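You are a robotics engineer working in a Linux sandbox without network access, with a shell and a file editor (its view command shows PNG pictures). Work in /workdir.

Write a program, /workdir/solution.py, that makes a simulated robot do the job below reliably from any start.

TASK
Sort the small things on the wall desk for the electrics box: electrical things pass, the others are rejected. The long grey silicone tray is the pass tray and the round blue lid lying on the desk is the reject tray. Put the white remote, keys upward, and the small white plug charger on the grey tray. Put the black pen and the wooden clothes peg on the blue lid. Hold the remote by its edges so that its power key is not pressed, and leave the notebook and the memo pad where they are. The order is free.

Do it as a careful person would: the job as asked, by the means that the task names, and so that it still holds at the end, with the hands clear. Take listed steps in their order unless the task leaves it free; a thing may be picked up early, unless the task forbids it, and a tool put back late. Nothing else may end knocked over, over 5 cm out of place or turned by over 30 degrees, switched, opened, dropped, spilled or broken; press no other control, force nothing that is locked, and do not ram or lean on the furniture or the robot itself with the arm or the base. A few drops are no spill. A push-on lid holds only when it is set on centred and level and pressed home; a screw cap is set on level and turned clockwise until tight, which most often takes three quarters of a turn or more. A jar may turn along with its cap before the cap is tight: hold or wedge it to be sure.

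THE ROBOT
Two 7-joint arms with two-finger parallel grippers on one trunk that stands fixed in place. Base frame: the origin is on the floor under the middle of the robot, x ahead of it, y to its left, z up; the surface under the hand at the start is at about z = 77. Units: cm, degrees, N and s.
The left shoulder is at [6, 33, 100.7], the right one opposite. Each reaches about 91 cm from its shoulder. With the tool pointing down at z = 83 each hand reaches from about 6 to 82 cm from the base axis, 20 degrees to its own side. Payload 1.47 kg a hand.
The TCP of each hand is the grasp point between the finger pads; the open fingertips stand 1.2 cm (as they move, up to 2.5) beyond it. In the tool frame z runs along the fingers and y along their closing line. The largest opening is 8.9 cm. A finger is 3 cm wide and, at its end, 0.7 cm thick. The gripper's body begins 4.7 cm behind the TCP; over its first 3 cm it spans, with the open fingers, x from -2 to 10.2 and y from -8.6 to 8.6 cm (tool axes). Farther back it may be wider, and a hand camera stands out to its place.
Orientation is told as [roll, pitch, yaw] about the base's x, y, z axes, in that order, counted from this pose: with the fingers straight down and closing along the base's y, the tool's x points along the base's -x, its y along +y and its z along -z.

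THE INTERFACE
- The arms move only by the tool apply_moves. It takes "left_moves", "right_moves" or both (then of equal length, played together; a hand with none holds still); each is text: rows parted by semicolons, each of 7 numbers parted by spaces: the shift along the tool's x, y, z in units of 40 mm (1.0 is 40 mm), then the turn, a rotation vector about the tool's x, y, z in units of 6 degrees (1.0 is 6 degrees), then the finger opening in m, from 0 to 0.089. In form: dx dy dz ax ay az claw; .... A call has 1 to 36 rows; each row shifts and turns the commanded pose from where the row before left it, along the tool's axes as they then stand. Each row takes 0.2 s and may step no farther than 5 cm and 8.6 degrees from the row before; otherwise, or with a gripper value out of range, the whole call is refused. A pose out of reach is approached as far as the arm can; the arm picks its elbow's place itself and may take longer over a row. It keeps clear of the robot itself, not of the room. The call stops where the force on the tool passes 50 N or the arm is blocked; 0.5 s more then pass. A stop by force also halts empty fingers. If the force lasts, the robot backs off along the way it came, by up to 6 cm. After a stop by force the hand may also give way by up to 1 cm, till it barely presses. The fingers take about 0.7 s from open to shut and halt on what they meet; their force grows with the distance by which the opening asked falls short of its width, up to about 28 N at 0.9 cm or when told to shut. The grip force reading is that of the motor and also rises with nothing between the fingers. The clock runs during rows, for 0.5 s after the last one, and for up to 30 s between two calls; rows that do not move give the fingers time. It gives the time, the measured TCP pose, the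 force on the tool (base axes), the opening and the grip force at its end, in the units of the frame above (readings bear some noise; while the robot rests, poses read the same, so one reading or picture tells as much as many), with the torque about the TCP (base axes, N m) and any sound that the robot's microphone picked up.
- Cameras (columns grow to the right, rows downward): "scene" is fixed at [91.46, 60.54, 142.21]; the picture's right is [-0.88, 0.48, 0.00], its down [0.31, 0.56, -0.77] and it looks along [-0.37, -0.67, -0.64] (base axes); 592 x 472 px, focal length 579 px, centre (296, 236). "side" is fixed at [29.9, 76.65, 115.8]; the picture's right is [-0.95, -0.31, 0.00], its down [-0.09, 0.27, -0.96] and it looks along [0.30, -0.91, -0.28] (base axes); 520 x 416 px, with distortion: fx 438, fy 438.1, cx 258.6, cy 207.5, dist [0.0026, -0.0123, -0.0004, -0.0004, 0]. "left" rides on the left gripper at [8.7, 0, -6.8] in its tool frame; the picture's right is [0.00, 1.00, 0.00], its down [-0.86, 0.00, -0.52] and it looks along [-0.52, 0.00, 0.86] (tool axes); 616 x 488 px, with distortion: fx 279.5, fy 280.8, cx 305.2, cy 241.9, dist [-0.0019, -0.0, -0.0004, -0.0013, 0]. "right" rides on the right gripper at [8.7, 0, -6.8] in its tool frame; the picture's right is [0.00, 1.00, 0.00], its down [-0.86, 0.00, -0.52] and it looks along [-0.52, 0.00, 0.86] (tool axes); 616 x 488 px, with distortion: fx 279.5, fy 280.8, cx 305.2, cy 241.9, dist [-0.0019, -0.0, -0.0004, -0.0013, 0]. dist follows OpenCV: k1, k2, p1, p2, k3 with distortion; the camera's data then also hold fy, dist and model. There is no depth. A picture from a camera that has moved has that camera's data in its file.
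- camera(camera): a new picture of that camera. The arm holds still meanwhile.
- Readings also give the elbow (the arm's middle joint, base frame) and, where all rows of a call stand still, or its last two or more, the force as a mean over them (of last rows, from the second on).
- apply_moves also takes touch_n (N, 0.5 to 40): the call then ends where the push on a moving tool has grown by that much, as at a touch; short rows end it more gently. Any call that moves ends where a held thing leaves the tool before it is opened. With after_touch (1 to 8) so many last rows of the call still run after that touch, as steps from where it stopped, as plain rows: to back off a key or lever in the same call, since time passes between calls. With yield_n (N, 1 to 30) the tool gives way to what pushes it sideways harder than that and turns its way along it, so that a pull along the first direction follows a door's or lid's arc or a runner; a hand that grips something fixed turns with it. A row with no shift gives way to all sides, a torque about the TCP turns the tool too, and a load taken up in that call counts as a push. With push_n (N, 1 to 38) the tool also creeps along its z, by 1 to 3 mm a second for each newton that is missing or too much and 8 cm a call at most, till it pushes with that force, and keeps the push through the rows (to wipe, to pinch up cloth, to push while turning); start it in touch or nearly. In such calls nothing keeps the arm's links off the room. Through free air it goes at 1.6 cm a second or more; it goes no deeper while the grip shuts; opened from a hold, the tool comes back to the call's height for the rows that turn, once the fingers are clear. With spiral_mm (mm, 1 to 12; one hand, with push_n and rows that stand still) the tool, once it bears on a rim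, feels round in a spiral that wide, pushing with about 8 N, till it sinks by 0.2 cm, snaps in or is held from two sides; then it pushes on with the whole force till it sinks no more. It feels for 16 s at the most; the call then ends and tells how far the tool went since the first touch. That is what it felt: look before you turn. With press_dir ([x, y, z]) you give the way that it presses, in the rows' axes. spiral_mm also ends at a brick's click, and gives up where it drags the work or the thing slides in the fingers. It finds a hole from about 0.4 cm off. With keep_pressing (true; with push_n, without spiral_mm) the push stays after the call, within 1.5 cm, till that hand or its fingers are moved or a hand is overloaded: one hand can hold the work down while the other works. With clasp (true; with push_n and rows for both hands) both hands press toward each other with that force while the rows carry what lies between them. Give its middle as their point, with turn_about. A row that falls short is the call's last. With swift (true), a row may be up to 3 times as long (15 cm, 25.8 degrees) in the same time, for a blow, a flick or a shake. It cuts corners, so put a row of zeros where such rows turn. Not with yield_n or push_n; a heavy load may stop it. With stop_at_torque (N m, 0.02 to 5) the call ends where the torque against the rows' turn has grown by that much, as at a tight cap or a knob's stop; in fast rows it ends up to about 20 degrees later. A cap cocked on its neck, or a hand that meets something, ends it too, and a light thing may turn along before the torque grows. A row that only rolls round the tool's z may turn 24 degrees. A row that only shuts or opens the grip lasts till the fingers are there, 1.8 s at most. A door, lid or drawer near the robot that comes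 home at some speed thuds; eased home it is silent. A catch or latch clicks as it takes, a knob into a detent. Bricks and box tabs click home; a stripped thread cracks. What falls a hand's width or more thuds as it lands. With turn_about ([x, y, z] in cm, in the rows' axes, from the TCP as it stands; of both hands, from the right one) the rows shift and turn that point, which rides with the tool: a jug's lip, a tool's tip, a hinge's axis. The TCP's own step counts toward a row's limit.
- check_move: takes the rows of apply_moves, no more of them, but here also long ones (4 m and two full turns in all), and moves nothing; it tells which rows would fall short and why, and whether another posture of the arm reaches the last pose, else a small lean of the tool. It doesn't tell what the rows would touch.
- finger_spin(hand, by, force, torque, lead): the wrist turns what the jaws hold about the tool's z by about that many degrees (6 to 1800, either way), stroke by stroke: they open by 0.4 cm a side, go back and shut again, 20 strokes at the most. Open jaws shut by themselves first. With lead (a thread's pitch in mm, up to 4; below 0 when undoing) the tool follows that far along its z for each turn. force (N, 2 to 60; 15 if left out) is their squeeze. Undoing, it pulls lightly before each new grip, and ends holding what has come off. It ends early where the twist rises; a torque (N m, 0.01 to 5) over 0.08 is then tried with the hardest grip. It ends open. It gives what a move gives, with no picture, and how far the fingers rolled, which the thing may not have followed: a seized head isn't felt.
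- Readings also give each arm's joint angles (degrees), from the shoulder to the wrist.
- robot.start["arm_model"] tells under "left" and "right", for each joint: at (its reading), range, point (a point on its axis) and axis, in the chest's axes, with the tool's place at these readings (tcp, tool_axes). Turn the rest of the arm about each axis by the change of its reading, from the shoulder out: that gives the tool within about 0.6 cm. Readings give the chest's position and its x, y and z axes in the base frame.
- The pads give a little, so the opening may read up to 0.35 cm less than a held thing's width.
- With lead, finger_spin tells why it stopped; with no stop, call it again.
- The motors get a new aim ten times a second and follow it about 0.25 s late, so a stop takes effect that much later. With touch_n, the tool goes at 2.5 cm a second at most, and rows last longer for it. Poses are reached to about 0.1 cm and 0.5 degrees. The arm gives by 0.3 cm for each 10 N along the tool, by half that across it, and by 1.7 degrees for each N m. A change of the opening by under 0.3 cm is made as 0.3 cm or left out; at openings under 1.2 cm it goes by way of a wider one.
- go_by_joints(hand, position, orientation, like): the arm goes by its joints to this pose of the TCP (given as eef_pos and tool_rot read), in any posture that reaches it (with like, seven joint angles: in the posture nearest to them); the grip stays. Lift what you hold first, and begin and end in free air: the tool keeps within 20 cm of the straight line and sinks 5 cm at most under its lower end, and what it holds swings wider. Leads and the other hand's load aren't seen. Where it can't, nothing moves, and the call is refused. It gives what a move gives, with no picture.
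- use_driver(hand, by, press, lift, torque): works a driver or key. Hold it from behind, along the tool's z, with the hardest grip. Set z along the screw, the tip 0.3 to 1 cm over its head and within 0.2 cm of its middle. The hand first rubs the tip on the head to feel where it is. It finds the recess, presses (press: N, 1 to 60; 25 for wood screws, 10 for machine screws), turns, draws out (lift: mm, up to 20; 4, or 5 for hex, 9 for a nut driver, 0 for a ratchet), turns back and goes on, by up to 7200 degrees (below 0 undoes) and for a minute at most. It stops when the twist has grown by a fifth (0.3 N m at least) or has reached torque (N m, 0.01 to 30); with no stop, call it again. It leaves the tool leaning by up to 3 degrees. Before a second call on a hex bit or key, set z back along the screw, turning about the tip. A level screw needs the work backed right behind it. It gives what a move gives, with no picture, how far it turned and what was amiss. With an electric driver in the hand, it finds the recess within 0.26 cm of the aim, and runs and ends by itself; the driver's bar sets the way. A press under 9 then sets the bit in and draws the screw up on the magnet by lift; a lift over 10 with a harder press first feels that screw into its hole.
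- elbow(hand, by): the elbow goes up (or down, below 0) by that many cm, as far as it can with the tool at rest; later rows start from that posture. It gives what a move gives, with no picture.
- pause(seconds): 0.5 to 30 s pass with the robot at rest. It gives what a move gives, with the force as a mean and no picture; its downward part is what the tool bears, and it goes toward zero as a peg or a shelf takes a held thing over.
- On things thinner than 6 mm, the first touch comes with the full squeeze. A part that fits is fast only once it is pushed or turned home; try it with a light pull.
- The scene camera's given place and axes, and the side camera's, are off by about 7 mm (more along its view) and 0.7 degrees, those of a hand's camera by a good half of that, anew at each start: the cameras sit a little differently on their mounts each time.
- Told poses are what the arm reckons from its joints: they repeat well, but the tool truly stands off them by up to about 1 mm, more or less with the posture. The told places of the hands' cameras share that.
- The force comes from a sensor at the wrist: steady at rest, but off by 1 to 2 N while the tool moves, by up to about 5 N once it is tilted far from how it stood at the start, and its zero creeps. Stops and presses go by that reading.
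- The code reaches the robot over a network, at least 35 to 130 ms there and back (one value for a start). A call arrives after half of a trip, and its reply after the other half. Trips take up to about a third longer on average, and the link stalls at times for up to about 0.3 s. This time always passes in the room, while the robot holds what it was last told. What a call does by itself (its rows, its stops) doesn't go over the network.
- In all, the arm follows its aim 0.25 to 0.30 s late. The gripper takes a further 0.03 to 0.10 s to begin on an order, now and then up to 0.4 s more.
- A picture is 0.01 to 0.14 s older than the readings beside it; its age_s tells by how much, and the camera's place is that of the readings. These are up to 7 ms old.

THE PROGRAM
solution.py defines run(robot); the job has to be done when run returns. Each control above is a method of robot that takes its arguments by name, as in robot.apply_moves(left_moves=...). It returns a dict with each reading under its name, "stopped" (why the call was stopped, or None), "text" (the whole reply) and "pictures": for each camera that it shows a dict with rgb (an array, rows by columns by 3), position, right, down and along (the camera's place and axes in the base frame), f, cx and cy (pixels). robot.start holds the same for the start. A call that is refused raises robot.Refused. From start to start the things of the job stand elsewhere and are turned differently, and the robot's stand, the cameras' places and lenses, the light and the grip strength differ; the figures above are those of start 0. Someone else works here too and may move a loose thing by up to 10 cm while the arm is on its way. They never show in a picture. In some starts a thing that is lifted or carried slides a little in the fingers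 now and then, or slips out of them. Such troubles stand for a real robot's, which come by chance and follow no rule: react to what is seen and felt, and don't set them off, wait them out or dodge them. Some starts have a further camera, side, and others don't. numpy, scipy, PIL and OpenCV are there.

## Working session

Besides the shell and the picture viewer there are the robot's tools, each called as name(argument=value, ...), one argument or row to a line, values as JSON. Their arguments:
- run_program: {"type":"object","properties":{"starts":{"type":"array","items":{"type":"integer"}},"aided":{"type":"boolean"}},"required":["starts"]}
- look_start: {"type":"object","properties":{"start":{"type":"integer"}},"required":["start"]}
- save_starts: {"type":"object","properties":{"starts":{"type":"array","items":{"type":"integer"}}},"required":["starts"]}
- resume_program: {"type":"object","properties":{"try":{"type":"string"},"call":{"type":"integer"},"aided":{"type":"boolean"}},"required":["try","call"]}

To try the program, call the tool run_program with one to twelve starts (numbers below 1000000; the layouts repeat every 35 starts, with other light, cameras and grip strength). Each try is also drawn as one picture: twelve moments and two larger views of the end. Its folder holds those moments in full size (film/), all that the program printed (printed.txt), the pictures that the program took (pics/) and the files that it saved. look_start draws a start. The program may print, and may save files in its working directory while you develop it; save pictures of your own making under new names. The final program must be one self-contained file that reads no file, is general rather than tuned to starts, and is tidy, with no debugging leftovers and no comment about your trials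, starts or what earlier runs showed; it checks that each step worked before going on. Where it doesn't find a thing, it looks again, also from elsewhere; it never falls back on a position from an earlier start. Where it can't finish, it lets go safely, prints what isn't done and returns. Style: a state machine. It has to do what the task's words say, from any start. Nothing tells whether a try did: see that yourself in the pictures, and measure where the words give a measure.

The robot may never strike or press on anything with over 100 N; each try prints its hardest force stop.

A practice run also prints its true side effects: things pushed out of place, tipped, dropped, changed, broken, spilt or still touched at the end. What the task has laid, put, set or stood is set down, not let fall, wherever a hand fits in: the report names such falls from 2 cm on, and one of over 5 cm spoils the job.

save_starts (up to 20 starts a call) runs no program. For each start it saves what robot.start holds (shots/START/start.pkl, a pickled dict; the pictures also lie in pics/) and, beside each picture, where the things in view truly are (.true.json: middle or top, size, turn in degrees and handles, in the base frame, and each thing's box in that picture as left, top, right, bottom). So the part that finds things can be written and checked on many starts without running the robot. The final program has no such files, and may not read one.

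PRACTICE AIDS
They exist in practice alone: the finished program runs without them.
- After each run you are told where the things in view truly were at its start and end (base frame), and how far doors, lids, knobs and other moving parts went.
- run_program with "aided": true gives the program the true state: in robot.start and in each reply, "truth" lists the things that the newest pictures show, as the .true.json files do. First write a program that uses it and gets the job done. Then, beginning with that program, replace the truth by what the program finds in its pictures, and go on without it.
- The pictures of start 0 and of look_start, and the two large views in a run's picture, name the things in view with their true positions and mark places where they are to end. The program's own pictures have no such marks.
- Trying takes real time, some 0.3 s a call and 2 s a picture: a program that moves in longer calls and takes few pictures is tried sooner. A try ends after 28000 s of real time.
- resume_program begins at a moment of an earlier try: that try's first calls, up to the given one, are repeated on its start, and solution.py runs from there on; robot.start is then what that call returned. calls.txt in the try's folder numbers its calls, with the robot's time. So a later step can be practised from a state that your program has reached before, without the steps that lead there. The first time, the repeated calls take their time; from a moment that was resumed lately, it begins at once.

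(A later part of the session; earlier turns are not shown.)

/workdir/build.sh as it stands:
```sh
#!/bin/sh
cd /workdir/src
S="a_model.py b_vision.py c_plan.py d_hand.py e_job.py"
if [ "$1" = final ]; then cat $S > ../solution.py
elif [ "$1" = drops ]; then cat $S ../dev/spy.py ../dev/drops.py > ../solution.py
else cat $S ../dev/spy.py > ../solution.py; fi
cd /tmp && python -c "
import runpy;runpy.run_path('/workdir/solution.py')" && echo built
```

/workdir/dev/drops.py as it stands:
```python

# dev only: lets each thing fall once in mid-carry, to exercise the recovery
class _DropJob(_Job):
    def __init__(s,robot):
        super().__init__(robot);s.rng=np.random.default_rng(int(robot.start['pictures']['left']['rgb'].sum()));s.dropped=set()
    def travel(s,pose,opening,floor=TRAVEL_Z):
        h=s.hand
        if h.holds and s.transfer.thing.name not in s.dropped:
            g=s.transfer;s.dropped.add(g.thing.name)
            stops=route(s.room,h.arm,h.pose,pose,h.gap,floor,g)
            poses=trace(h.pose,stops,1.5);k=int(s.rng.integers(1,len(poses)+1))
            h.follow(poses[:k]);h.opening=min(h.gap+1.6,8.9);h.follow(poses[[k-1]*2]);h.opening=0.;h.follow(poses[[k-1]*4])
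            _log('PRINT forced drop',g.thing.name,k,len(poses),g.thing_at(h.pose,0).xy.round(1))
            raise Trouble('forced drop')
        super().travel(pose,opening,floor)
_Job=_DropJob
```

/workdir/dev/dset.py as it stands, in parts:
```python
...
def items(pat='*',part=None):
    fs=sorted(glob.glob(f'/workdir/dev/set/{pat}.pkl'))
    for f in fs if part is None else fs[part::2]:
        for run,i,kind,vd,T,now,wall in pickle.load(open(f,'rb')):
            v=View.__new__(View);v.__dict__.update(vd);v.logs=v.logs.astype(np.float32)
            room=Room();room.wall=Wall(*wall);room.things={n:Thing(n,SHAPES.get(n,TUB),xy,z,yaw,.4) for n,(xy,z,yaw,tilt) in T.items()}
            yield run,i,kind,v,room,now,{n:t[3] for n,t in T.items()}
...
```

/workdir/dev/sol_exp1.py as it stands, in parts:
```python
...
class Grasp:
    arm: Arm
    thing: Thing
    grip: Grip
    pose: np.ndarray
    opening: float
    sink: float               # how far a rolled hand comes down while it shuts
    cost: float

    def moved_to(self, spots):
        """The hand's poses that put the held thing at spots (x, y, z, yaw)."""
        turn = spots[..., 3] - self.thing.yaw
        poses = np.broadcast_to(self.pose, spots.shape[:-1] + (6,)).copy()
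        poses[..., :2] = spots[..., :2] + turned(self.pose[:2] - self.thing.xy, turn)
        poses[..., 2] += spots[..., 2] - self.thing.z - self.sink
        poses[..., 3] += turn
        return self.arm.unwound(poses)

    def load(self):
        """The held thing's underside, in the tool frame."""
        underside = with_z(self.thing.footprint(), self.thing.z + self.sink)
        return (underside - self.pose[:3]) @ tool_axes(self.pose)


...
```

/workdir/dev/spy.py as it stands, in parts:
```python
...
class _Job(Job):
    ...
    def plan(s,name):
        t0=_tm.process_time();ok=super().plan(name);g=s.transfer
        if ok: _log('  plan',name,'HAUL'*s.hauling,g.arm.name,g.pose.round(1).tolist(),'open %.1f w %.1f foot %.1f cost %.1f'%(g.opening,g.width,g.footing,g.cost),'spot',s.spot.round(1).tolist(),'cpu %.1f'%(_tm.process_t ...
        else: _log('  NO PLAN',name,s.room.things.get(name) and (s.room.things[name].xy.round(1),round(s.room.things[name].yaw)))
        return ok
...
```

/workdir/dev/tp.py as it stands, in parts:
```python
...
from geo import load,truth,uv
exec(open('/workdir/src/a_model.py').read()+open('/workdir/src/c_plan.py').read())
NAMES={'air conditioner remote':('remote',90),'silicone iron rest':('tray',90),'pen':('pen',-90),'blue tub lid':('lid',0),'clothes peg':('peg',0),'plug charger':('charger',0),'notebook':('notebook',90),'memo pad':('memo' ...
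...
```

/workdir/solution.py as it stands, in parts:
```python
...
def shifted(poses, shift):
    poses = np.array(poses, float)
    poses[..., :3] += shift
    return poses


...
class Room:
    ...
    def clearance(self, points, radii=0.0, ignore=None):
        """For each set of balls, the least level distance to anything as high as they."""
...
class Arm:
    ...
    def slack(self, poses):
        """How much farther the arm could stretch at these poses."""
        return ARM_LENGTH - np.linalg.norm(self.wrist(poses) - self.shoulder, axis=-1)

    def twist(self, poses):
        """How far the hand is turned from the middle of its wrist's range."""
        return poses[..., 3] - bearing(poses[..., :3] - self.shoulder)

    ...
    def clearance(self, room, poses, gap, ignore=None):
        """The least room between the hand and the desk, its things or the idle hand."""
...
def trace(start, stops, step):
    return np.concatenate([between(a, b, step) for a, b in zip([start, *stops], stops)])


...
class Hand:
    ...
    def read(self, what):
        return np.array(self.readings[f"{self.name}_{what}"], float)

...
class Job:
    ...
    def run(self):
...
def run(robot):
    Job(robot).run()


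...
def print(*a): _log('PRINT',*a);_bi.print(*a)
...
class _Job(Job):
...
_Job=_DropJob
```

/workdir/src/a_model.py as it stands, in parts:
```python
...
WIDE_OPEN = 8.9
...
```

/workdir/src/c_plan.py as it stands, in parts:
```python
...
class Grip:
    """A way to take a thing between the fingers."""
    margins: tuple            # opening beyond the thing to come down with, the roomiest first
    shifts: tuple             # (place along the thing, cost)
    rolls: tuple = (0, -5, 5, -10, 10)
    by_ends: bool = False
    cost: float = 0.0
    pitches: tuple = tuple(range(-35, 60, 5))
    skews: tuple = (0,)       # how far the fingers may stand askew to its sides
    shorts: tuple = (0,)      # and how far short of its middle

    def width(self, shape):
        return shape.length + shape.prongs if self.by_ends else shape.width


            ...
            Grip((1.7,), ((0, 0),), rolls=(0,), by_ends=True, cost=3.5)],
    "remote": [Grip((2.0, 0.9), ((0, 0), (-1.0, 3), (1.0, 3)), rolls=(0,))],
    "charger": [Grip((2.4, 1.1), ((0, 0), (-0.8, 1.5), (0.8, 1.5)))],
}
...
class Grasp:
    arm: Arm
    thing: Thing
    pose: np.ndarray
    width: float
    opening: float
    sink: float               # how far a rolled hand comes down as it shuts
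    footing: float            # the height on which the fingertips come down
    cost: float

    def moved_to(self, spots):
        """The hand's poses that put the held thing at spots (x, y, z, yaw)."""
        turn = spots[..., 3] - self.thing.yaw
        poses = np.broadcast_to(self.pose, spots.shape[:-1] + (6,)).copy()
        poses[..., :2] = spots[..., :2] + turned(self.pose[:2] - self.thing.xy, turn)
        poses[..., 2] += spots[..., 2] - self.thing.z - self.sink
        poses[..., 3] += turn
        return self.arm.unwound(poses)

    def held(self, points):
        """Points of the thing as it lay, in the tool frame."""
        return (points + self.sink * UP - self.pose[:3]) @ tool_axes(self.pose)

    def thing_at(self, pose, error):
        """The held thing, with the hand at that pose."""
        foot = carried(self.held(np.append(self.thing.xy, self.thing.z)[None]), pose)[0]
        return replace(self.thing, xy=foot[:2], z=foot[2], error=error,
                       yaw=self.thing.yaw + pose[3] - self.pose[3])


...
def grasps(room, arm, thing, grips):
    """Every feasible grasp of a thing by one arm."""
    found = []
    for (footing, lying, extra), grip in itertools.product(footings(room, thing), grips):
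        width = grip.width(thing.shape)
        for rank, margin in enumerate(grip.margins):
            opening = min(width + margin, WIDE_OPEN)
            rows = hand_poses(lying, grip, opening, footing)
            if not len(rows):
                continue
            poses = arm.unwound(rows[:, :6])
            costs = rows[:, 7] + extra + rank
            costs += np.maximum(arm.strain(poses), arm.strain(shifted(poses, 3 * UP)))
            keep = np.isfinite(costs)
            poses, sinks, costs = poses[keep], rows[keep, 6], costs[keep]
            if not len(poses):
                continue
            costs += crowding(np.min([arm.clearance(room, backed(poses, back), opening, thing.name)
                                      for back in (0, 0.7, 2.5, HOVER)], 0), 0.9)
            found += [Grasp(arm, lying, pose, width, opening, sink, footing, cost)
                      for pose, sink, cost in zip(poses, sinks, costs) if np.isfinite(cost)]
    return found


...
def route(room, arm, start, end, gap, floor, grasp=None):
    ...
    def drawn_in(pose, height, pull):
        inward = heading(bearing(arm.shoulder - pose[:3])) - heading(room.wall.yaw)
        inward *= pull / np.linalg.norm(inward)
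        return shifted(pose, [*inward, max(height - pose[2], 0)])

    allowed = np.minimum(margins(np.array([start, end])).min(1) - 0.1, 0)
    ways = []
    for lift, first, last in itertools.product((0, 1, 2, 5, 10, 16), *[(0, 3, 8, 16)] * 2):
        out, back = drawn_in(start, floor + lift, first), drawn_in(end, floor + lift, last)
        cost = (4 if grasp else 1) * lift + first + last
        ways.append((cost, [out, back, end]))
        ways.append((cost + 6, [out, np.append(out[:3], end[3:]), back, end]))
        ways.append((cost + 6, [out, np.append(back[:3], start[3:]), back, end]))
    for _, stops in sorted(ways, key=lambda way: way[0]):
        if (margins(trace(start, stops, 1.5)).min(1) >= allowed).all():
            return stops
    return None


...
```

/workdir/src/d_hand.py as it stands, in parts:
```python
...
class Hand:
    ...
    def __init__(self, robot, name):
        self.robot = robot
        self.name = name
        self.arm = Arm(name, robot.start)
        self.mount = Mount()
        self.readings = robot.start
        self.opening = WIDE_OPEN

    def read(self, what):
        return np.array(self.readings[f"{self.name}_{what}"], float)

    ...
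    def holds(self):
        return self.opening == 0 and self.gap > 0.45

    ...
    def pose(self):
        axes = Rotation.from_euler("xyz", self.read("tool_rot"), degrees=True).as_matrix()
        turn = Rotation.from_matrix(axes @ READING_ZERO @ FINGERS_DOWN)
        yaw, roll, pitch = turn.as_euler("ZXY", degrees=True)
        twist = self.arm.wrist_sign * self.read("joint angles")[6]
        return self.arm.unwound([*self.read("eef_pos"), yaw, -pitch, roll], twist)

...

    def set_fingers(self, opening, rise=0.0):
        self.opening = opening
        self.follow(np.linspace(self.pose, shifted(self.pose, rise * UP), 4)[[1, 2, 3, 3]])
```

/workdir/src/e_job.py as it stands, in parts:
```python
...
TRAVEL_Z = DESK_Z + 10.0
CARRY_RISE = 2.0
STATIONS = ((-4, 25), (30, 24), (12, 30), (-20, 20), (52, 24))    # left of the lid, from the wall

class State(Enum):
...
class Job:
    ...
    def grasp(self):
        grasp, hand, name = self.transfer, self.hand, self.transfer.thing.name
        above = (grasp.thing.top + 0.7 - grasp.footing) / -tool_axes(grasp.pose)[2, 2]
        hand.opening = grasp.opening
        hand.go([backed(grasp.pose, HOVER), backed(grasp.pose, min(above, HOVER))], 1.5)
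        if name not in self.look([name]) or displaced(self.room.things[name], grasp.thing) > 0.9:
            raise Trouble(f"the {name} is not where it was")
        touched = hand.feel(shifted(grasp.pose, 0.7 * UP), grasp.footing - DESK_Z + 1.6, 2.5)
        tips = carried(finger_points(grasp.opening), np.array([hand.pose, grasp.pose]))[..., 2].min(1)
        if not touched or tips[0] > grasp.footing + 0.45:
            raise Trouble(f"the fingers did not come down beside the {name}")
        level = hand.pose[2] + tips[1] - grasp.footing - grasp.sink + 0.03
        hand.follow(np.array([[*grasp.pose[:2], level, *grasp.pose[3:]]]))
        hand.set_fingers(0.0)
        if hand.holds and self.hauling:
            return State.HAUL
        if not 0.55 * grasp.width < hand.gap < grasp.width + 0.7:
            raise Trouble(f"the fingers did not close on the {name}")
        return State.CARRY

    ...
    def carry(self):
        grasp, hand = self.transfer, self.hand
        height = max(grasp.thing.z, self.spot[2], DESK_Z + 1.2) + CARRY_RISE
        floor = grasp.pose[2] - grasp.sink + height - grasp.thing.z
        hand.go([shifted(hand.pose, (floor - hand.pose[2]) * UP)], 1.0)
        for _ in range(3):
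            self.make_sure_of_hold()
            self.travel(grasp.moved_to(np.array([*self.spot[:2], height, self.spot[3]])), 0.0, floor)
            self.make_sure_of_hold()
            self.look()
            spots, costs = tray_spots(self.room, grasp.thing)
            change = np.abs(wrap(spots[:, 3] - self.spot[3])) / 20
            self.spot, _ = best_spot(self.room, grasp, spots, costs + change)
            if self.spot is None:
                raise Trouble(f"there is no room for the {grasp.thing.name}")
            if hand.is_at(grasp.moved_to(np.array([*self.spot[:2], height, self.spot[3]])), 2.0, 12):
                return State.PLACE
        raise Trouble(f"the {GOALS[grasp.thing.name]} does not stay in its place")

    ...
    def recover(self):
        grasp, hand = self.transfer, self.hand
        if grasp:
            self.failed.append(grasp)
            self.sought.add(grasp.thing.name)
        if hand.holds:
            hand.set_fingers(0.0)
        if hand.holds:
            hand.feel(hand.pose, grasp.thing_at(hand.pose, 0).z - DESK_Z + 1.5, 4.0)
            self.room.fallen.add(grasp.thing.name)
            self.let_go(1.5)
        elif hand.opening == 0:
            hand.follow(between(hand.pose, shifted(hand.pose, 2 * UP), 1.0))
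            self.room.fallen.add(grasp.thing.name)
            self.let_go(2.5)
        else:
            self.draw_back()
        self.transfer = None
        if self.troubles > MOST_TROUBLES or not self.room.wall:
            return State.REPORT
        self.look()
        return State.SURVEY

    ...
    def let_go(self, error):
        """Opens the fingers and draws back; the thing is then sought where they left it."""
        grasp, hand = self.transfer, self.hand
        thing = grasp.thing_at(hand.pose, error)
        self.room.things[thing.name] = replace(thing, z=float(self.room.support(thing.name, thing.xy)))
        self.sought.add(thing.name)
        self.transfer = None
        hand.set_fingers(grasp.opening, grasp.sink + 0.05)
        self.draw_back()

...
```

```bash
cd /workdir/dev && cat > /tmp/r38.py <<'E'
import sys,pickle,os,numpy as np
RUN='012_start38'
src=open(f'/workdir/runs/{RUN}/solution.py').read();os.chdir('/tmp');exec(src)
np.set_printoptions(precision=1,suppress=True,linewidth=200)
L=pickle.load(open(f'/workdir/runs/{RUN}/log.pkl','rb'))
class Fake:
    class Refused(Exception): pass
    start=L[0][2];i=0;truth={};log=[0]
    def __getattr__(s,n):
        def g(**k):
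            s.i+=1
            assert L[s.i][0]==n,(s.i,n);return L[s.i][2]
        return g
R=Fake();old=route
def route(room,arm,start,end,gap,floor,grasp=None):
    r=old(room,arm,start,end,gap,floor,grasp)
    if r is None:
        print(R.i,start,end,gap,room.wall,{n:t.xy for n,t in room.things.items()})
        P=trace(start,[shifted(start,[0,0,5]),end],4.)
        print(np.column_stack([P,arm.clearance(room,P,gap),arm.slack(P),np.linalg.norm(P[:,:2],axis=1),arm.twist(P)]));raise SystemExit
    return r
_Job(R).run()
E
python /tmp/r38.py
```

```text
Trouble in CARRY: forced drop
Trouble in CARRY: forced drop
66 [ 72.  -13.2  86.6  30.    0.1  -0.1] [ 28.  -31.  105.7   0.    0.    0. ] 8.9 Wall(yaw=np.float64(-44.893961385202715), offset=np.float64(70.68986460359528)) {'lid': array([70.9, -9.9]), 'tray': array([ 44.1, -10.3]), 'notebook': array([60.9,  7.3]), 'memo': array([57.2, -0.9]), 'remote': array([57.4, 11.1]), 'pen': array([70.8, -9.7]), 'peg': array([ 72.8, -12.8]), 'tub': array([109.8,  23.5]), 'charger': array([84.5, 37.8])}
[[ 72.  -13.2  89.1  30.    0.1  -0.1   1.5   2.2  73.2  13.3]
 [ 72.  -13.2  91.6  30.    0.1  -0.1   1.5   1.7  73.2  13.3]
 [ 68.6 -14.5  92.7  27.7   0.1  -0.1   3.    4.9  70.1  11.2]
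 [ 65.2 -15.9  93.8  25.4   0.1  -0.1   4.5   8.   67.1   9.3]
 [ 61.8 -17.3  94.9  23.1   0.1  -0.1   6.   11.1  64.2   7.3]
 [ 58.5 -18.6  96.   20.8   0.1  -0.1   7.6  14.   61.4   5.5]
 [ 55.1 -20.   97.1  18.5   0.1  -0.1   9.1  16.9  58.6   3.6]
 [ 51.7 -21.4  98.1  16.2   0.1  -0.1  10.7  19.6  56.    1.9]
 [ 48.3 -22.8  99.2  13.8   0.   -0.   -7.6  22.1  53.4   0.2]
 [ 44.9 -24.1 100.3  11.5   0.   -0.   -6.1  24.5  51.   -1.3]
 [ 41.6 -25.5 101.4   9.2   0.   -0.   -4.6  26.6  48.8  -2.7]
 [ 38.2 -26.9 102.5   6.9   0.   -0.   -3.4  28.4  46.7  -3.9]
 [ 34.8 -28.3 103.5   4.6   0.   -0.   -2.   29.9  44.8  -4.8]
 [ 31.4 -29.6 104.6   2.3   0.   -0.   -0.6  31.   43.2  -5.3]
 [ 28.  -31.  105.7   0.    0.    0.    0.8  31.8  41.8  -5.2]]
```

```bash
cd /workdir && python - <<'E'
def sub(p,*pairs):
    s=open(p).read()
    for a,b in zip(pairs[::2],pairs[1::2]):
        assert s.count(a)==1,(p,a,s.count(a));s=s.replace(a,b)
    open(p,'w').write(s)
open('dev/sub.py','w').write('''def sub(p,*pairs):
    p='/workdir/'+p;s=open(p).read()
    for a,b in zip(pairs[::2],pairs[1::2]):
        assert s.count(a)==1,(p,a,s.count(a));s=s.replace(a,b)
    open(p,'w').write(s)
''')
sub('src/c_plan.py',
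'''    shorts: tuple = (0,)      # and how far short of its middle
''','''    shorts: tuple = (0,)      # and how far short of its middle
    shut: float = 0.0         # the opening asked of the fingers while they hold it
    rise: float = 2.0         # how high it is carried over what lies flat
''',
'''    "remote": [Grip((2.0, 0.9), ((0, 0), (-1.0, 3), (1.0, 3)), rolls=(0,))],
''','''    # Should the remote slip out, the fingers must stay clear of its power key.
    "remote": [Grip((2.0, 0.9), ((0, 0), (-1.0, 3), (1.0, 3)), rolls=(0,), shut=3.8, rise=3.0)],
''',
'''    pose: np.ndarray
    width: float
''','''    grip: Grip
    pose: np.ndarray
''',
'''        width = grip.width(thing.shape)
        for rank, margin in enumerate(grip.margins):
            opening = min(width + margin, WIDE_OPEN)
''','''        for rank, margin in enumerate(grip.margins):
            opening = min(grip.width(thing.shape) + margin, WIDE_OPEN)
''',
"Grasp(arm, lying, pose, width, opening, sink, footing, cost)","Grasp(arm, lying, grip, pose, opening, sink, footing, cost)",
'''        return shifted(pose, [*inward, max(height - pose[2], 0)])
''','''        return shifted(pose, [*inward, height - pose[2]])
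''',
'''        out, back = drawn_in(start, floor + lift, first), drawn_in(end, floor + lift, last)
        cost = (4 if grasp else 1) * lift + first + last
        ways.append((cost, [out, back, end]))
        ways.append((cost + 6, [out, np.append(out[:3], end[3:]), back, end]))
        ways.append((cost + 6, [out, np.append(back[:3], start[3:]), back, end]))
''','''        level = floor + lift
        for heights in {(level, level), (max(level, start[2]), max(level, end[2]))}:
            out, back = drawn_in(start, heights[0], first), drawn_in(end, heights[1], last)
            dip = max(start[2] - out[2], 0) + max(end[2] - back[2], 0)
            cost = (4 if grasp else 1) * lift + first + last + dip
            ways.append((cost, [out, back, end]))
            ways.append((cost + 6, [out, np.append(out[:3], end[3:]), back, end]))
            ways.append((cost + 6, [out, np.append(back[:3], start[3:]), back, end]))
''')
sub('src/d_hand.py',
'''        self.opening = WIDE_OPEN

''','''        self.opening = WIDE_OPEN
        self.gripping = False

''',
"return self.opening == 0 and self.gap > 0.45","return self.gripping and self.gap > self.opening + 0.45",
'''    def set_fingers(self, opening, rise=0.0):
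        self.opening = opening
''','''    def set_fingers(self, opening, gripping, rise=0.0):
        self.opening, self.gripping = opening, gripping
''')
sub('src/e_job.py',
"CARRY_RISE = 2.0\n","",
'''        hand.set_fingers(0.0)
        if hand.holds and self.hauling:
            return State.HAUL
        if not 0.55 * grasp.width < hand.gap < grasp.width + 0.7:
''','''        hand.set_fingers(grasp.grip.shut, gripping=True)
        if hand.holds and self.hauling:
            return State.HAUL
        width = grasp.grip.width(grasp.thing.shape)
        if not hand.holds or not 0.55 * width < hand.gap < width + 0.7:
''',
"DESK_Z + 1.2) + CARRY_RISE","DESK_Z + 1.2) + grasp.grip.rise",
"self.spot[3]])), 0.0, floor)","self.spot[3]])), hand.opening, floor)",
'''            hand.set_fingers(0.0)
        if hand.holds:''','''            hand.set_fingers(hand.opening, gripping=True)
        if hand.holds:''',
"elif hand.opening == 0:","elif hand.gripping:",
"hand.set_fingers(grasp.opening, grasp.sink + 0.05)","hand.set_fingers(grasp.opening, gripping=False, rise=grasp.sink + 0.05)")
sub('dev/spy.py',"g.opening,g.width,","g.opening,g.grip.width(g.thing.shape),")
sub('dev/drops.py',"s.dropped=set()","s.dropped=Counter()",
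"s.transfer.thing.name not in s.dropped:","s.dropped[s.transfer.thing.name]<{'pen':2}.get(s.transfer.thing.name,1):",
"s.dropped.add(g.thing.name)","s.dropped[g.thing.name]+=1",
"h.opening=0.;","h.opening=opening;")
E
./build.sh drops
```

```text
built
```

run_program(
  starts=[35,37,39,40,41,42],
  aided=true,
)

```text
start 35: the program ran to its end; ended at 283 s after 159 calls; force stops 0; side effects: none; picture: runs/013_start35/film.png
truly, at the start (base frame, cm): air conditioner remote middle [57.6, 11.0, 79.1], turned -45.0 degrees; silicone iron rest middle [44.4, -10.5, 77.6], turned 45.0 degrees; pen middle [65.0, 10.7, 78.7], turned -55.0 degrees; blue tub lid middle [70.9, -10.1, 77.5], turned -45.0 degrees; clothes peg middle [78.0, -16.1, 77.5], turned 47.0 degrees; plug charger middle [83.9, 18.8, 78.2], turned 125.0 degrees; power key middle [57.3, 10.6, 80.2], slid to -0.0 (shut 0.0, open 0.2); memo pad middle [57.6, -1.1, 78.6], turned -69.0 degrees; notebook middle [61.3, 7.3, 77.6], turned -51.0 degrees
truly, at the end (base frame, cm): air conditioner remote middle [42.5, -7.9, 78.5], turned -135.0 degrees; silicone iron rest middle [44.4, -10.5, 77.6], turned 45.0 degrees; pen middle [70.6, -9.9, 78.4], turned -60.0 degrees; blue tub lid middle [70.8, -9.7, 77.5], turned -45.0 degrees; clothes peg middle [69.0, -7.2, 78.4], turned 29.0 degrees; plug charger middle [51.9, -15.5, 78.8], turned 45.0 degrees; power key middle [42.2, -7.5, 79.6], slid to -0.0 (shut 0.0, open 0.2); memo pad middle [57.6, -1.1, 78.6], turned -69.0 degrees; notebook middle [61.3, 7.3, 77.6], turned -51.0 degrees; peg jaw middle [69.1, -6.3, 78.4], turned to -0.0 degrees (shut 0.0, open 15.0); right desk drawer middle [62.7, 2.9, 68.0], slid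 to 0.0 (shut 0.0, open 28.0)
truly, parts that move: power key slides from 0 (shut) to 2 (open) mm: -0 at the start, -0 to -0 on the way, -0 at the end; peg jaw turns from 0 (shut) to 15 (open) degrees: -0 at the start, -0 to -0 on the way, -0 at the end; right desk drawer slides from 0 (shut) to 280 (open) mm: 0 at the start, 0 to 0 on the way, 0 at the end; left desk drawer slides from 0 (shut) to 280 (open) mm: 0 at the start, 0 to 0 on the way, 0 at the end
Trouble in CARRY: forced drop
Trouble in GRASP: the pen is not where it was
Trouble in CARRY: forced drop
Trouble in CARRY: forced drop
Trouble in GRASP: the fingers did not come down beside the peg
Trouble in CARRY: forced drop
Trouble in CARRY: forced drop

start 37: the program ran to its end; ended at 285 s after 155 calls; force stops 0; side effects: none; picture: runs/013_start37/film.png
truly, at the start (base frame, cm): air conditioner remote middle [57.6, 11.0, 79.1], turned -45.0 degrees; silicone iron rest middle [44.4, -10.4, 77.6], turned 45.0 degrees; pen middle [65.0, 10.7, 78.7], turned -55.0 degrees; blue tub lid middle [70.9, -10.1, 77.5], turned -45.0 degrees; clothes peg middle [63.3, -24.7, 77.5], turned 21.0 degrees; plug charger middle [86.2, 22.0, 78.2], turned 6.0 degrees; power key middle [57.3, 10.6, 80.2], slid to -0.0 (shut 0.0, open 0.2); notebook middle [61.3, 7.3, 77.6], turned -51.0 degrees; memo pad middle [57.6, -1.0, 78.6], turned -69.0 degrees; peg jaw middle [63.5, -23.8, 77.5], turned to -0.0 degrees (shut 0.0, open 15.0); right desk drawer middle [62.7, 2.9, 68.0], slid to 0.0 (shut 0.0, open 28.0)
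truly, at the end (base frame, cm): air conditioner remote middle [42.6, -8.2, 78.5], turned -134.0 degrees; silicone iron rest middle [44.4, -10.4, 77.6], turned 45.0 degrees; pen middle [70.7, -10.2, 78.4], turned -60.0 degrees; blue tub lid middle [71.0, -10.0, 77.5], turned -45.0 degrees; clothes peg middle [68.8, -6.9, 78.4], turned 30.0 degrees; plug charger middle [50.6, -17.1, 78.8], turned -134.0 degrees; power key middle [42.2, -7.8, 79.6], slid to -0.0 (shut 0.0, open 0.2); memo pad middle [57.6, -1.0, 78.6], turned -69.0 degrees; notebook middle [61.3, 7.3, 77.6], turned -51.0 degrees; peg jaw middle [69.6, -7.3, 78.4], turned to -0.0 degrees (shut 0.0, open 15.0); right desk drawer middle [62.7, 2.9, 68.0], slid to 0.0 (shut 0.0, open 28.0)
truly, parts that move: power key slides from 0 (shut) to 2 (open) mm: -0 at the start, -0 to -0 on the way, -0 at the end; peg jaw turns from 0 (shut) to 15 (open) degrees: -0 at the start, -0 to -0 on the way, -0 at the end; right desk drawer slides from 0 (shut) to 280 (open) mm: 0 at the start, 0 to 0 on the way, 0 at the end
Trouble in CARRY: forced drop
Trouble in CARRY: forced drop
Trouble in CARRY: forced drop
Trouble in CARRY: forced drop
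Trouble in CARRY: forced drop
Trouble in GRASP: the charger is not where it was

start 39: the program ran to its end; ended at 327 s after 173 calls; force stops 0; side effects: clothes peg was let fall 3 cm into its place; picture: runs/013_start39/film.png
truly, at the start (base frame, cm): air conditioner remote middle [57.8, 10.8, 79.1], turned -45.0 degrees; silicone iron rest middle [44.6, -10.7, 77.6], turned 45.0 degrees; pen middle [65.2, 10.5, 78.7], turned -55.0 degrees; blue tub lid middle [71.1, -10.3, 77.5], turned -45.0 degrees; clothes peg middle [64.2, -30.4, 77.5], turned 18.0 degrees; plug charger middle [92.5, 25.6, 78.2], turned 107.0 degrees; power key middle [57.5, 10.4, 80.2], slid to -0.0 (shut 0.0, open 0.2); notebook middle [61.5, 7.1, 77.6], turned -51.0 degrees; memo pad middle [57.8, -1.2, 78.6], turned -69.0 degrees; peg jaw middle [64.4, -29.6, 77.5], turned to -0.0 degrees (shut 0.0, open 15.0); right desk drawer middle [62.7, 2.9, 68.0], slid to 0.0 (shut 0.0, open 28.0)
truly, at the end (base frame, cm): air conditioner remote middle [42.5, -8.1, 78.5], turned -134.0 degrees; silicone iron rest middle [44.6, -10.7, 77.6], turned 45.0 degrees; pen middle [71.2, -10.2, 78.4], turned -60.0 degrees; blue tub lid middle [71.2, -10.3, 77.5], turned -45.0 degrees; clothes peg middle [67.9, -31.2, 77.5], turned 46.0 degrees; plug charger middle [51.6, -16.0, 78.8], turned 45.0 degrees; memo pad middle [57.9, -0.9, 78.6], turned -69.0 degrees; peg jaw middle [67.7, -30.4, 77.5], turned to -0.0 degrees (shut 0.0, open 15.0); notebook middle [61.5, 7.1, 77.6], turned -51.0 degrees; power key middle [42.1, -7.8, 79.6], slid to -0.0 (shut 0.0, open 0.2); right desk drawer middle [62.7, 2.9, 68.0], slid to 0.0 (shut 0.0, open 28.0)
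truly, parts that move: power key slides from 0 (shut) to 2 (open) mm: -0 at the start, -0 to -0 on the way, -0 at the end; peg jaw turns from 0 (shut) to 15 (open) degrees: -0 at the start, -0 to -0 on the way, -0 at the end; right desk drawer slides from 0 (shut) to 280 (open) mm: 0 at the start, 0 to 0 on the way, 0 at the end
Trouble in CARRY: forced drop
Trouble in CARRY: forced drop
Trouble in CARRY: forced drop
Trouble in CARRY: forced drop
Trouble in CARRY: forced drop
Trouble in GRASP: the charger is not where it was
Trouble in GRASP: the fingers did not close on the charger
Not done: the peg is not on the lid.

start 40: the program ran to its end; ended at 318 s after 171 calls; force stops 0; side effects: none; picture: runs/013_start40/film.png
truly, at the start (base frame, cm): air conditioner remote middle [65.5, 14.3, 79.1], turned -45.0 degrees; silicone iron rest middle [52.3, -7.1, 77.6], turned 45.0 degrees; pen middle [72.8, 14.0, 78.7], turned -55.0 degrees; blue tub lid middle [78.8, -6.8, 77.5], turned -45.0 degrees; clothes peg middle [63.1, -27.4, 77.5], turned -139.0 degrees; plug charger middle [81.7, 40.5, 78.2], turned 80.0 degrees; peg jaw middle [63.3, -28.3, 77.5], turned to -0.0 degrees (shut 0.0, open 15.0); power key middle [65.1, 14.0, 80.2], slid to -0.0 (shut 0.0, open 0.2); memo pad middle [65.5, 2.3, 78.6], turned -69.0 degrees; notebook middle [69.2, 10.6, 77.6], turned -51.0 degrees
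truly, at the end (base frame, cm): air conditioner remote middle [50.9, -5.2, 78.5], turned -134.0 degrees; silicone iron rest middle [52.3, -7.1, 77.6], turned 45.0 degrees; pen middle [78.7, -6.9, 78.4], turned -41.0 degrees; blue tub lid middle [78.8, -6.9, 77.5], turned -46.0 degrees; clothes peg middle [76.4, -4.9, 78.4], turned -130.0 degrees; plug charger middle [59.9, -13.5, 78.8], turned 44.0 degrees; power key middle [50.5, -4.9, 79.6], slid to -0.0 (shut 0.0, open 0.2); memo pad middle [65.4, 2.2, 78.6], turned -69.0 degrees; peg jaw middle [75.5, -4.8, 78.4], turned to -0.0 degrees (shut 0.0, open 15.0); notebook middle [69.2, 10.6, 77.6], turned -51.0 degrees; right desk drawer middle [66.2, 6.5, 68.0], slid to 0.0 (shut 0.0, open 28.0)
truly, parts that move: peg jaw turns from 0 (shut) to 15 (open) degrees: -0 at the start, -0 to -0 on the way, -0 at the end; power key slides from 0 (shut) to 2 (open) mm: -0 at the start, -0 to -0 on the way, -0 at the end; right desk drawer slides from 0 (shut) to 280 (open) mm: 0 at the start, 0 to 0 on the way, 0 at the end; left desk drawer slides from 0 (shut) to 280 (open) mm: 0 at the start, 0 to 0 on the way, 0 at the end
Trouble in CARRY: forced drop
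Trouble in CARRY: forced drop
Trouble in CARRY: forced drop
Trouble in CARRY: the left hand was stopped in row 4 (left hand): the held thing left the tool
Trouble in GRASP: the remote is not where it was
Trouble in CARRY: forced drop
Trouble in CARRY: forced drop

start 41: the program ran to its end; ended at 370 s after 206 calls; force stops 0; side effects: none; picture: runs/013_start41/film.png
truly, at the start (base frame, cm): air conditioner remote middle [56.6, 26.6, 79.1], turned -45.0 degrees; silicone iron rest middle [43.3, 5.2, 77.6], turned 45.0 degrees; pen middle [63.9, 26.3, 78.7], turned -55.0 degrees; blue tub lid middle [69.9, 5.5, 77.5], turned -45.0 degrees; clothes peg middle [58.4, -15.5, 77.5], turned -66.0 degrees; plug charger middle [91.1, 37.6, 78.2], turned 125.0 degrees; peg jaw middle [59.3, -15.7, 77.5], turned to -0.0 degrees (shut 0.0, open 15.0); power key middle [56.2, 26.3, 80.2], slid to -0.0 (shut 0.0, open 0.2); memo pad middle [56.6, 14.6, 78.6], turned -69.0 degrees; notebook middle [60.2, 22.9, 77.6], turned -51.0 degrees; right desk drawer middle [55.6, 17.1, 68.0], slid to 0.0 (shut 0.0, open 28.0)
truly, at the end (base frame, cm): air conditioner remote middle [41.3, 7.3, 78.5], turned -135.0 degrees; silicone iron rest middle [43.3, 5.2, 77.6], turned 45.0 degrees; pen middle [72.9, 2.6, 78.4], turned 76.0 degrees; blue tub lid middle [71.0, 4.5, 77.5], turned -38.0 degrees; clothes peg middle [67.9, 5.6, 78.4], turned -109.0 degrees; plug charger middle [49.2, -1.9, 78.8], turned -135.0 degrees; power key middle [40.9, 7.7, 79.6], slid to -0.0 (shut 0.0, open 0.2); memo pad middle [56.6, 14.6, 78.6], turned -69.0 degrees; notebook middle [60.2, 22.9, 77.6], turned -51.0 degrees; peg jaw middle [68.4, 4.9, 78.4], turned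 to -0.0 degrees (shut 0.0, open 15.0); right desk drawer middle [55.6, 17.1, 68.0], slid to 0.0 (shut 0.0, open 28.0)
truly, parts that move: peg jaw turns from 0 (shut) to 15 (open) degrees: -0 at the start, -0 to -0 on the way, -0 at the end; power key slides from 0 (shut) to 2 (open) mm: -0 at the start, -0 to -0 on the way, -0 at the end; right desk drawer slides from 0 (shut) to 280 (open) mm: 0 at the start, 0 to 0 on the way, 0 at the end; left desk drawer slides from 0 (shut) to 280 (open) mm: 0 at the start, 0 to 0 on the way, 0 at the end
Trouble in CARRY: forced drop
Trouble in CARRY: forced drop
Trouble in CARRY: forced drop
Trouble in GRASP: the fingers did not close on the peg
Trouble in GRASP: the fingers did not close on the peg
Trouble in GRASP: the fingers did not close on the peg
Trouble in CARRY: forced drop
Trouble in GRASP: the remote is not where it was
Trouble in CARRY: forced drop

start 42: the program ran to its end; ended at 258 s after 147 calls; force stops 0; side effects: none; picture: runs/013_start42/film.png
truly, at the start (base frame, cm): air conditioner remote middle [58.7, 14.6, 79.1], turned -45.0 degrees; silicone iron rest middle [42.1, -10.0, 77.6], turned 45.0 degrees; pen middle [66.0, 14.3, 78.7], turned -55.0 degrees; blue tub lid middle [72.0, -6.5, 77.5], turned -45.0 degrees; clothes peg middle [62.7, -19.7, 77.5], turned -150.0 degrees; plug charger middle [85.4, 28.0, 78.2], turned -36.0 degrees; power key middle [58.3, 14.2, 80.2], slid to -0.0 (shut 0.0, open 0.2); peg jaw middle [62.6, -20.6, 77.5], turned to -0.0 degrees (shut 0.0, open 15.0); notebook middle [62.4, 10.9, 77.6], turned -51.0 degrees; memo pad middle [58.7, 2.6, 78.6], turned -69.0 degrees; right desk drawer middle [59.2, 6.5, 68.0], slid to 0.0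 (shut 0.0, open 28.0)
truly, at the end (base frame, cm): air conditioner remote middle [40.1, -7.7, 78.5], turned -135.0 degrees; silicone iron rest middle [42.1, -10.0, 77.6], turned 45.0 degrees; pen middle [71.5, -6.6, 78.4], turned -120.0 degrees; blue tub lid middle [72.0, -6.5, 77.5], turned -45.0 degrees; clothes peg middle [73.6, -9.2, 78.4], turned -150.0 degrees; plug charger middle [48.0, -16.8, 78.8], turned -135.0 degrees; power key middle [39.8, -7.3, 79.6], slid to -0.0 (shut 0.0, open 0.2); memo pad middle [58.7, 2.6, 78.6], turned -69.0 degrees; notebook middle [62.4, 10.9, 77.6], turned -51.0 degrees; right desk drawer middle [59.2, 6.5, 68.0], slid to 0.0 (shut 0.0, open 28.0); peg jaw middle [73.5, -10.1, 78.4], turned to -0.0 degrees (shut 0.0, open 15.0)
truly, parts that move: power key slides from 0 (shut) to 2 (open) mm: -0 at the start, -0 to -0 on the way, -0 at the end; peg jaw turns from 0 (shut) to 15 (open) degrees: -0 at the start, -0 to -0 on the way, -0 at the end; right desk drawer slides from 0 (shut) to 280 (open) mm: 0 at the start, 0 to 0 on the way, 0 at the end; left desk drawer slides from 0 (shut) to 280 (open) mm: 0 at the start, 0 to 0 on the way, 0 at the end
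Trouble in CARRY: forced drop
Trouble in CARRY: forced drop
Trouble in CARRY: forced drop
Trouble in CARRY: forced drop
Trouble in CARRY: forced drop
```

```bash
cd /workdir; grep -A24 "forced drop peg" runs/013_start39/dbg.txt | grep -v "^   \." | cut -c1-200; grep -n "NO PLAN" runs/013_*/dbg.txt | cut -c1-120 | head; echo; grep -A90 "forced drop peg" runs/013_start41/dbg.txt | grep -E "look|plan|PRINT|gap 0\.|gap [1-9]" | cut -c1-150 | grep -vE "^   \. .* gap (8\.|2\.4|3\.2)" | head -50
```

```text
PRINT forced drop peg 5 15 [ 67.  -24.7]
PRINT Trouble in CARRY: forced drop
RECOVER
  look 68 right lid(0.0 -0.0 0) pen(-0.2 0.4 0) | sought peg | cpu 0.3
SURVEY
  look 70 right lid(0.1 -0.0 0) memo(0.3 -0.4 3) pen(-0.3 0.4 1) peg MOVED(7.1)(0.2 -0.1 1) | sought | cpu 0.6
CHOOSE
  NO PLAN peg (array([ 67.9, -30.9]), 47)
  plan remote  left [57.9, 11.2, 80.6, 45.0, 0.0, 0.0] open 6.8 w 4.8 foot 78.2 cost 1.5 spot [42.6, -8.2, 77.6, 315.2] cpu 0.3
APPROACH
  look 73 left memo(0.1 -0.1 4) remote(0.2 0.0 0) | sought | cpu 0.2
  plan remote  left [58.0, 11.0, 80.6, 45.1, 0.0, 0.0] open 6.8 w 4.8 foot 78.2 cost 0.0 spot [42.6, -8.2, 77.6, 315.2] cpu 0.2
GRASP
  look 75 left remote(0.2 0.1 -0) | sought | cpu 0.2
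CARRY
runs/013_start39/dbg.txt:112:  NO PLAN peg (array([ 67.9, -30.9]), 47)
runs/013_start39/dbg.txt:139:  NO PLAN peg (array([ 67.9, -30.9]), 47)
runs/013_start39/dbg.txt:163:  NO PLAN peg (array([ 67.9, -30.9]), 47)
runs/013_start39/dbg.txt:184:  NO PLAN peg (array([ 67.9, -30.9]), 47)
runs/013_start39/dbg.txt:191:  NO PLAN peg (array([ 67.9, -30.9]), 47)
runs/013_start39/dbg.txt:219:  NO PLAN peg (array([ 67.9, -30.9]), 47)
runs/013_start39/dbg.txt:234:  NO PLAN peg (array([ 67.9, -30.9]), 47)
runs/013_start39/dbg.txt:255:  NO PLAN peg (array([ 67.9, -30.9]), 47)
runs/013_start39/dbg.txt:280:  NO PLAN peg (array([ 67.9, -30.9]), 47)
runs/013_start39/dbg.txt:286:  NO PLAN peg (array([ 67.9, -30.9]), 47)

PRINT forced drop peg 19 21 [67.4  6.9]
PRINT Trouble in CARRY: forced drop
   . 70 131.6 left 2 [67.15, 7.02, 85.23] [5.6, -19.8, -138.0] F [-0.3, -0.2, -0.4] gap 0.0 q [5, 53, 21, 61, 4, 73, 60] e [32, 29, 114] 
   . 71 133.4 left 4 [67.14, 7.03, 85.36] [5.6, -19.8, -138.0] F [-0.3, -0.2, -0.2] gap 2.39 q [5, 53, 21, 61, 4, 73, 60] e [32, 29, 114] 
   . 72 134.6 left 3 [67.49, 7.52, 87.0] [5.6, -19.8, -138.0] F [-0.5, -0.2, 0.0] gap 2.39 q [5, 53, 21, 59, 4, 76, 60] e [32, 29, 115] 
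  look 73 left lid(0.1 0.0 0) pen(0.2 0.6 -72) BAD peg(-0.2 0.0 0) | sought | cpu 0.4
  plan peg  left [66.8, 5.9, 81.2, 42.1, -10.0, -15.0] open 3.2 w 1.4 foot 77.9 cost 3.7 spot [67.9, 8.2, 77.9, 220.0] cpu 0.3
   . 74 137.4 left 6 [66.5, 7.74, 86.92] [15.0, -9.7, -140.5] F [-0.5, -0.1, 0.1] gap 3.19 q [0, 38, 24, 86, 2, 50, 58] e [28, 31, 121] 
  look 75 left lid(0.0 0.1 0) pen(0.3 0.4 -72) BAD peg(-0.2 -0.0 0) | sought | cpu 0.3
  plan peg  left [67.1, 6.2, 81.0, 42.2, 0.0, -15.0] open 3.2 w 1.4 foot 77.9 cost 2.9 spot [67.9, 8.2, 77.9, 220.0] cpu 0.3
   . 76 140.0 left 7 [66.82, 6.56, 82.68] [14.9, 0.0, -137.6] F [-0.4, -0.2, -0.3] gap 3.19 q [8, 39, 18, 92, -7, 37, 67] e [28, 28, 120] 
  look 77 left peg(-0.2 -0.0 0) | sought | cpu 0.1
   . 78 143.5 left 35 [67.15, 6.19, 80.88] [14.9, 0.0, -137.6] F [-0.3, -0.5, 0.1] gap 3.19 q [8, 41, 17, 92, -7, 36, 68] e [29, 28, 119] STOP stopped
   . 79 144.5 left 1 [67.15, 6.18, 80.87] [15.4, 0.2, -138.1] F [-0.4, -0.4, 1.6] gap 3.19 q [8, 41, 17, 92, -7, 35, 67] e [29, 28, 120] 
   . 80 146.3 left 4 [67.23, 6.15, 81.26] [15.7, 0.3, -138.1] F [-1.1, -0.1, 6.1] gap 0.0 q [8, 41, 17, 92, -7, 35, 67] e [29, 28, 120] 
PRINT Trouble in GRASP: the fingers did not close on the peg
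   . 81 147.2 left 2 [67.09, 6.21, 82.76] [15.3, 0.2, -138.1] F [-0.2, -0.6, -0.5] gap 0.0 q [8, 39, 18, 92, -7, 37, 67] e [28, 28, 120] STOP stopped 
   . 82 149.1 left 4 [67.1, 6.21, 82.96] [15.4, 0.2, -138.1] F [-0.3, -0.3, -0.2] gap 3.19 q [8, 39, 18, 92, -6, 37, 67] e [28, 28, 120] 
   . 83 150.5 left 4 [66.32, 7.03, 87.04] [15.3, 0.2, -138.1] F [-0.5, -0.5, -0.3] gap 3.19 q [6, 34, 18, 93, -5, 41, 66] e [26, 29, 122] 
  look 84 left lid(0.1 0.1 0) pen(0.3 0.5 -80) BAD peg(-0.2 -0.0 -0) | sought | cpu 0.3
  plan peg  left [66.8, 4.6, 81.1, 41.9, -5.0, -15.0] open 3.2 w 1.4 foot 77.9 cost 3.9 spot [67.7, 7.6, 77.9, 230.0] cpu 0.3
   . 85 152.6 left 4 [66.2, 6.13, 86.84] [15.1, -4.7, -139.5] F [-0.5, -0.3, 0.0] gap 3.19 q [4, 36, 21, 90, -1, 45, 62] e [27, 30, 122] 
  look 86 left lid(0.1 0.1 0) pen(0.4 0.4 -79) BAD peg(-0.2 0.0 -0) | sought | cpu 0.2
  plan peg  left [66.8, 4.6, 81.1, 41.7, -5.0, -15.0] open 3.2 w 1.4 foot 77.9 cost 3.9 spot [67.7, 7.5, 77.9, 230.0] cpu 0.3
   . 87 154.7 left 5 [66.58, 5.03, 82.81] [15.1, -4.9, -139.5] F [-0.3, -0.3, 0.4] gap 3.19 q [6, 41, 20, 88, -2, 41, 63] e [29, 29, 120] 
  look 88 left peg(-0.2 0.0 0) | sought | cpu 0.1
   . 89 158.9 left 35 [66.87, 4.55, 80.98] [15.0, -4.8, -139.5] F [-0.6, -0.1, 1.0] gap 3.19 q [7, 44, 19, 87, -3, 40, 63] e [29, 28, 119] STOP stoppe
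   . 90 159.7 left 1 [66.81, 4.6, 80.97] [15.1, -4.8, -139.6] F [-0.2, -0.6, 1.7] gap 3.19 q [7, 43, 19, 88, -3, 40, 63] e [29, 28, 119] 
   . 91 161.6 left 4 [66.81, 4.66, 80.86] [15.0, -4.8, -139.6] F [-0.4, -0.4, -0.1] gap 0.0 q [7, 43, 19, 88, -3, 40, 63] e [29, 28, 119] 
PRINT Trouble in GRASP: the fingers did not close on the peg
   . 92 162.6 left 2 [66.8, 4.65, 82.87] [15.1, -4.8, -139.5] F [-0.1, -0.5, 0.0] gap 0.0 q [7, 42, 19, 87, -2, 42, 63] e [29, 28, 119] 
   . 93 164.4 left 4 [66.8, 4.66, 83.15] [15.1, -4.8, -139.6] F [-0.3, -0.5, -0.1] gap 3.19 q [7, 41, 19, 87, -2, 42, 63] e [29, 28, 119] 
   . 94 165.8 left 4 [66.42, 5.63, 87.0] [15.1, -4.8, -139.6] F [-0.3, -0.6, -0.3] gap 3.19 q [6, 37, 20, 88, -1, 46, 62] e [27, 29, 121] 
  look 95 left lid(0.0 0.0 0) pen MOVED(1.6)(0.4 0.3 86) BAD peg MOVED(2.2)(-0.0 0.1 0) | sought | cpu 0.3
  plan peg  left [69.2, 4.0, 81.0, 49.3, 0.0, -15.0] open 3.2 w 1.4 foot 77.9 cost 2.9 spot [68.6, 6.8, 77.9, 230.0] cpu 0.3
   . 96 168.2 left 5 [68.0, 5.0, 86.7] [14.9, -0.2, -130.6] F [-0.4, -0.5, -0.4] gap 3.19 q [12, 38, 14, 86, -6, 43, 75] e [27, 27, 121] 
  look 97 left lid(0.1 0.1 0) pen(0.4 0.4 86) BAD peg(-0.1 0.1 0) | sought | cpu 0.2
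  plan peg  left [69.3, 4.1, 81.0, 49.3, 0.0, -15.0] open 3.2 w 1.4 foot 77.9 cost 2.9 spot [68.6, 6.8, 77.9, 230.0] cpu 0.3
   . 98 170.3 left 5 [68.94, 4.46, 82.71] [14.9, -0.2, -131.1] F [-0.4, -0.4, -0.5] gap 3.19 q [13, 43, 13, 84, -6, 40, 75] e [29, 26, 119] 
  look 99 left peg(-0.2 0.1 -1) | sought | cpu 0.1
   . 100 174.3 left 35 [69.29, 4.07, 80.87] [14.7, 0.3, -130.6] F [-0.5, -0.3, 0.5] gap 3.19 q [14, 46, 12, 83, -7, 38, 76] e [29, 26, 118] STOP stopp
   . 101 175.1 left 1 [69.22, 4.1, 80.87] [15.4, 0.0, -130.6] F [-0.2, -0.1, 1.5] gap 3.19 q [14, 45, 12, 84, -6, 37, 76] e [29, 26, 118] 
   . 102 176.9 left 4 [69.29, 4.01, 81.21] [15.7, 0.1, -130.6] F [-0.3, -0.8, 5.6] gap 0.0 q [14, 45, 12, 84, -6, 37, 76] e [29, 26, 118] 
PRINT Trouble in GRASP: the fingers did not close on the peg
   . 103 177.9 left 2 [69.19, 4.11, 82.75] [15.4, 0.0, -130.6] F [-0.4, -0.6, -0.3] gap 0.0 q [14, 43, 13, 84, -6, 39, 76] e [29, 26, 118] 
   . 104 179.8 left 4 [69.18, 4.11, 83.06] [15.4, 0.0, -130.6] F [-0.3, -0.5, -0.3] gap 3.19 q [14, 43, 13, 84, -6, 40, 76] e [29, 26, 119] 
   . 105 181.2 left 4 [68.42, 4.83, 86.96] [15.4, 0.0, -130.6] F [-0.4, -0.7, -0.1] gap 3.19 q [13, 38, 13, 86, -5, 43, 75] e [27, 27, 121] 
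  look 106 left lid(0.1 0.2 0) | sought peg | cpu 0.4
  look 108 left lid(0.1 0.1 0) pen MOVED(2.5)(0.5 0.5 65) BAD peg(0.2 0.1 -0) | sought | cpu 0.7
  plan peg  left [69.8, 3.1, 81.0, -131.2, 0.0, 15.0] open 3.2 w 1.4 foot 77.9 cost 4.8 spot [68.4, 5.3, 77.9, 250.0] cpu 0.3
```

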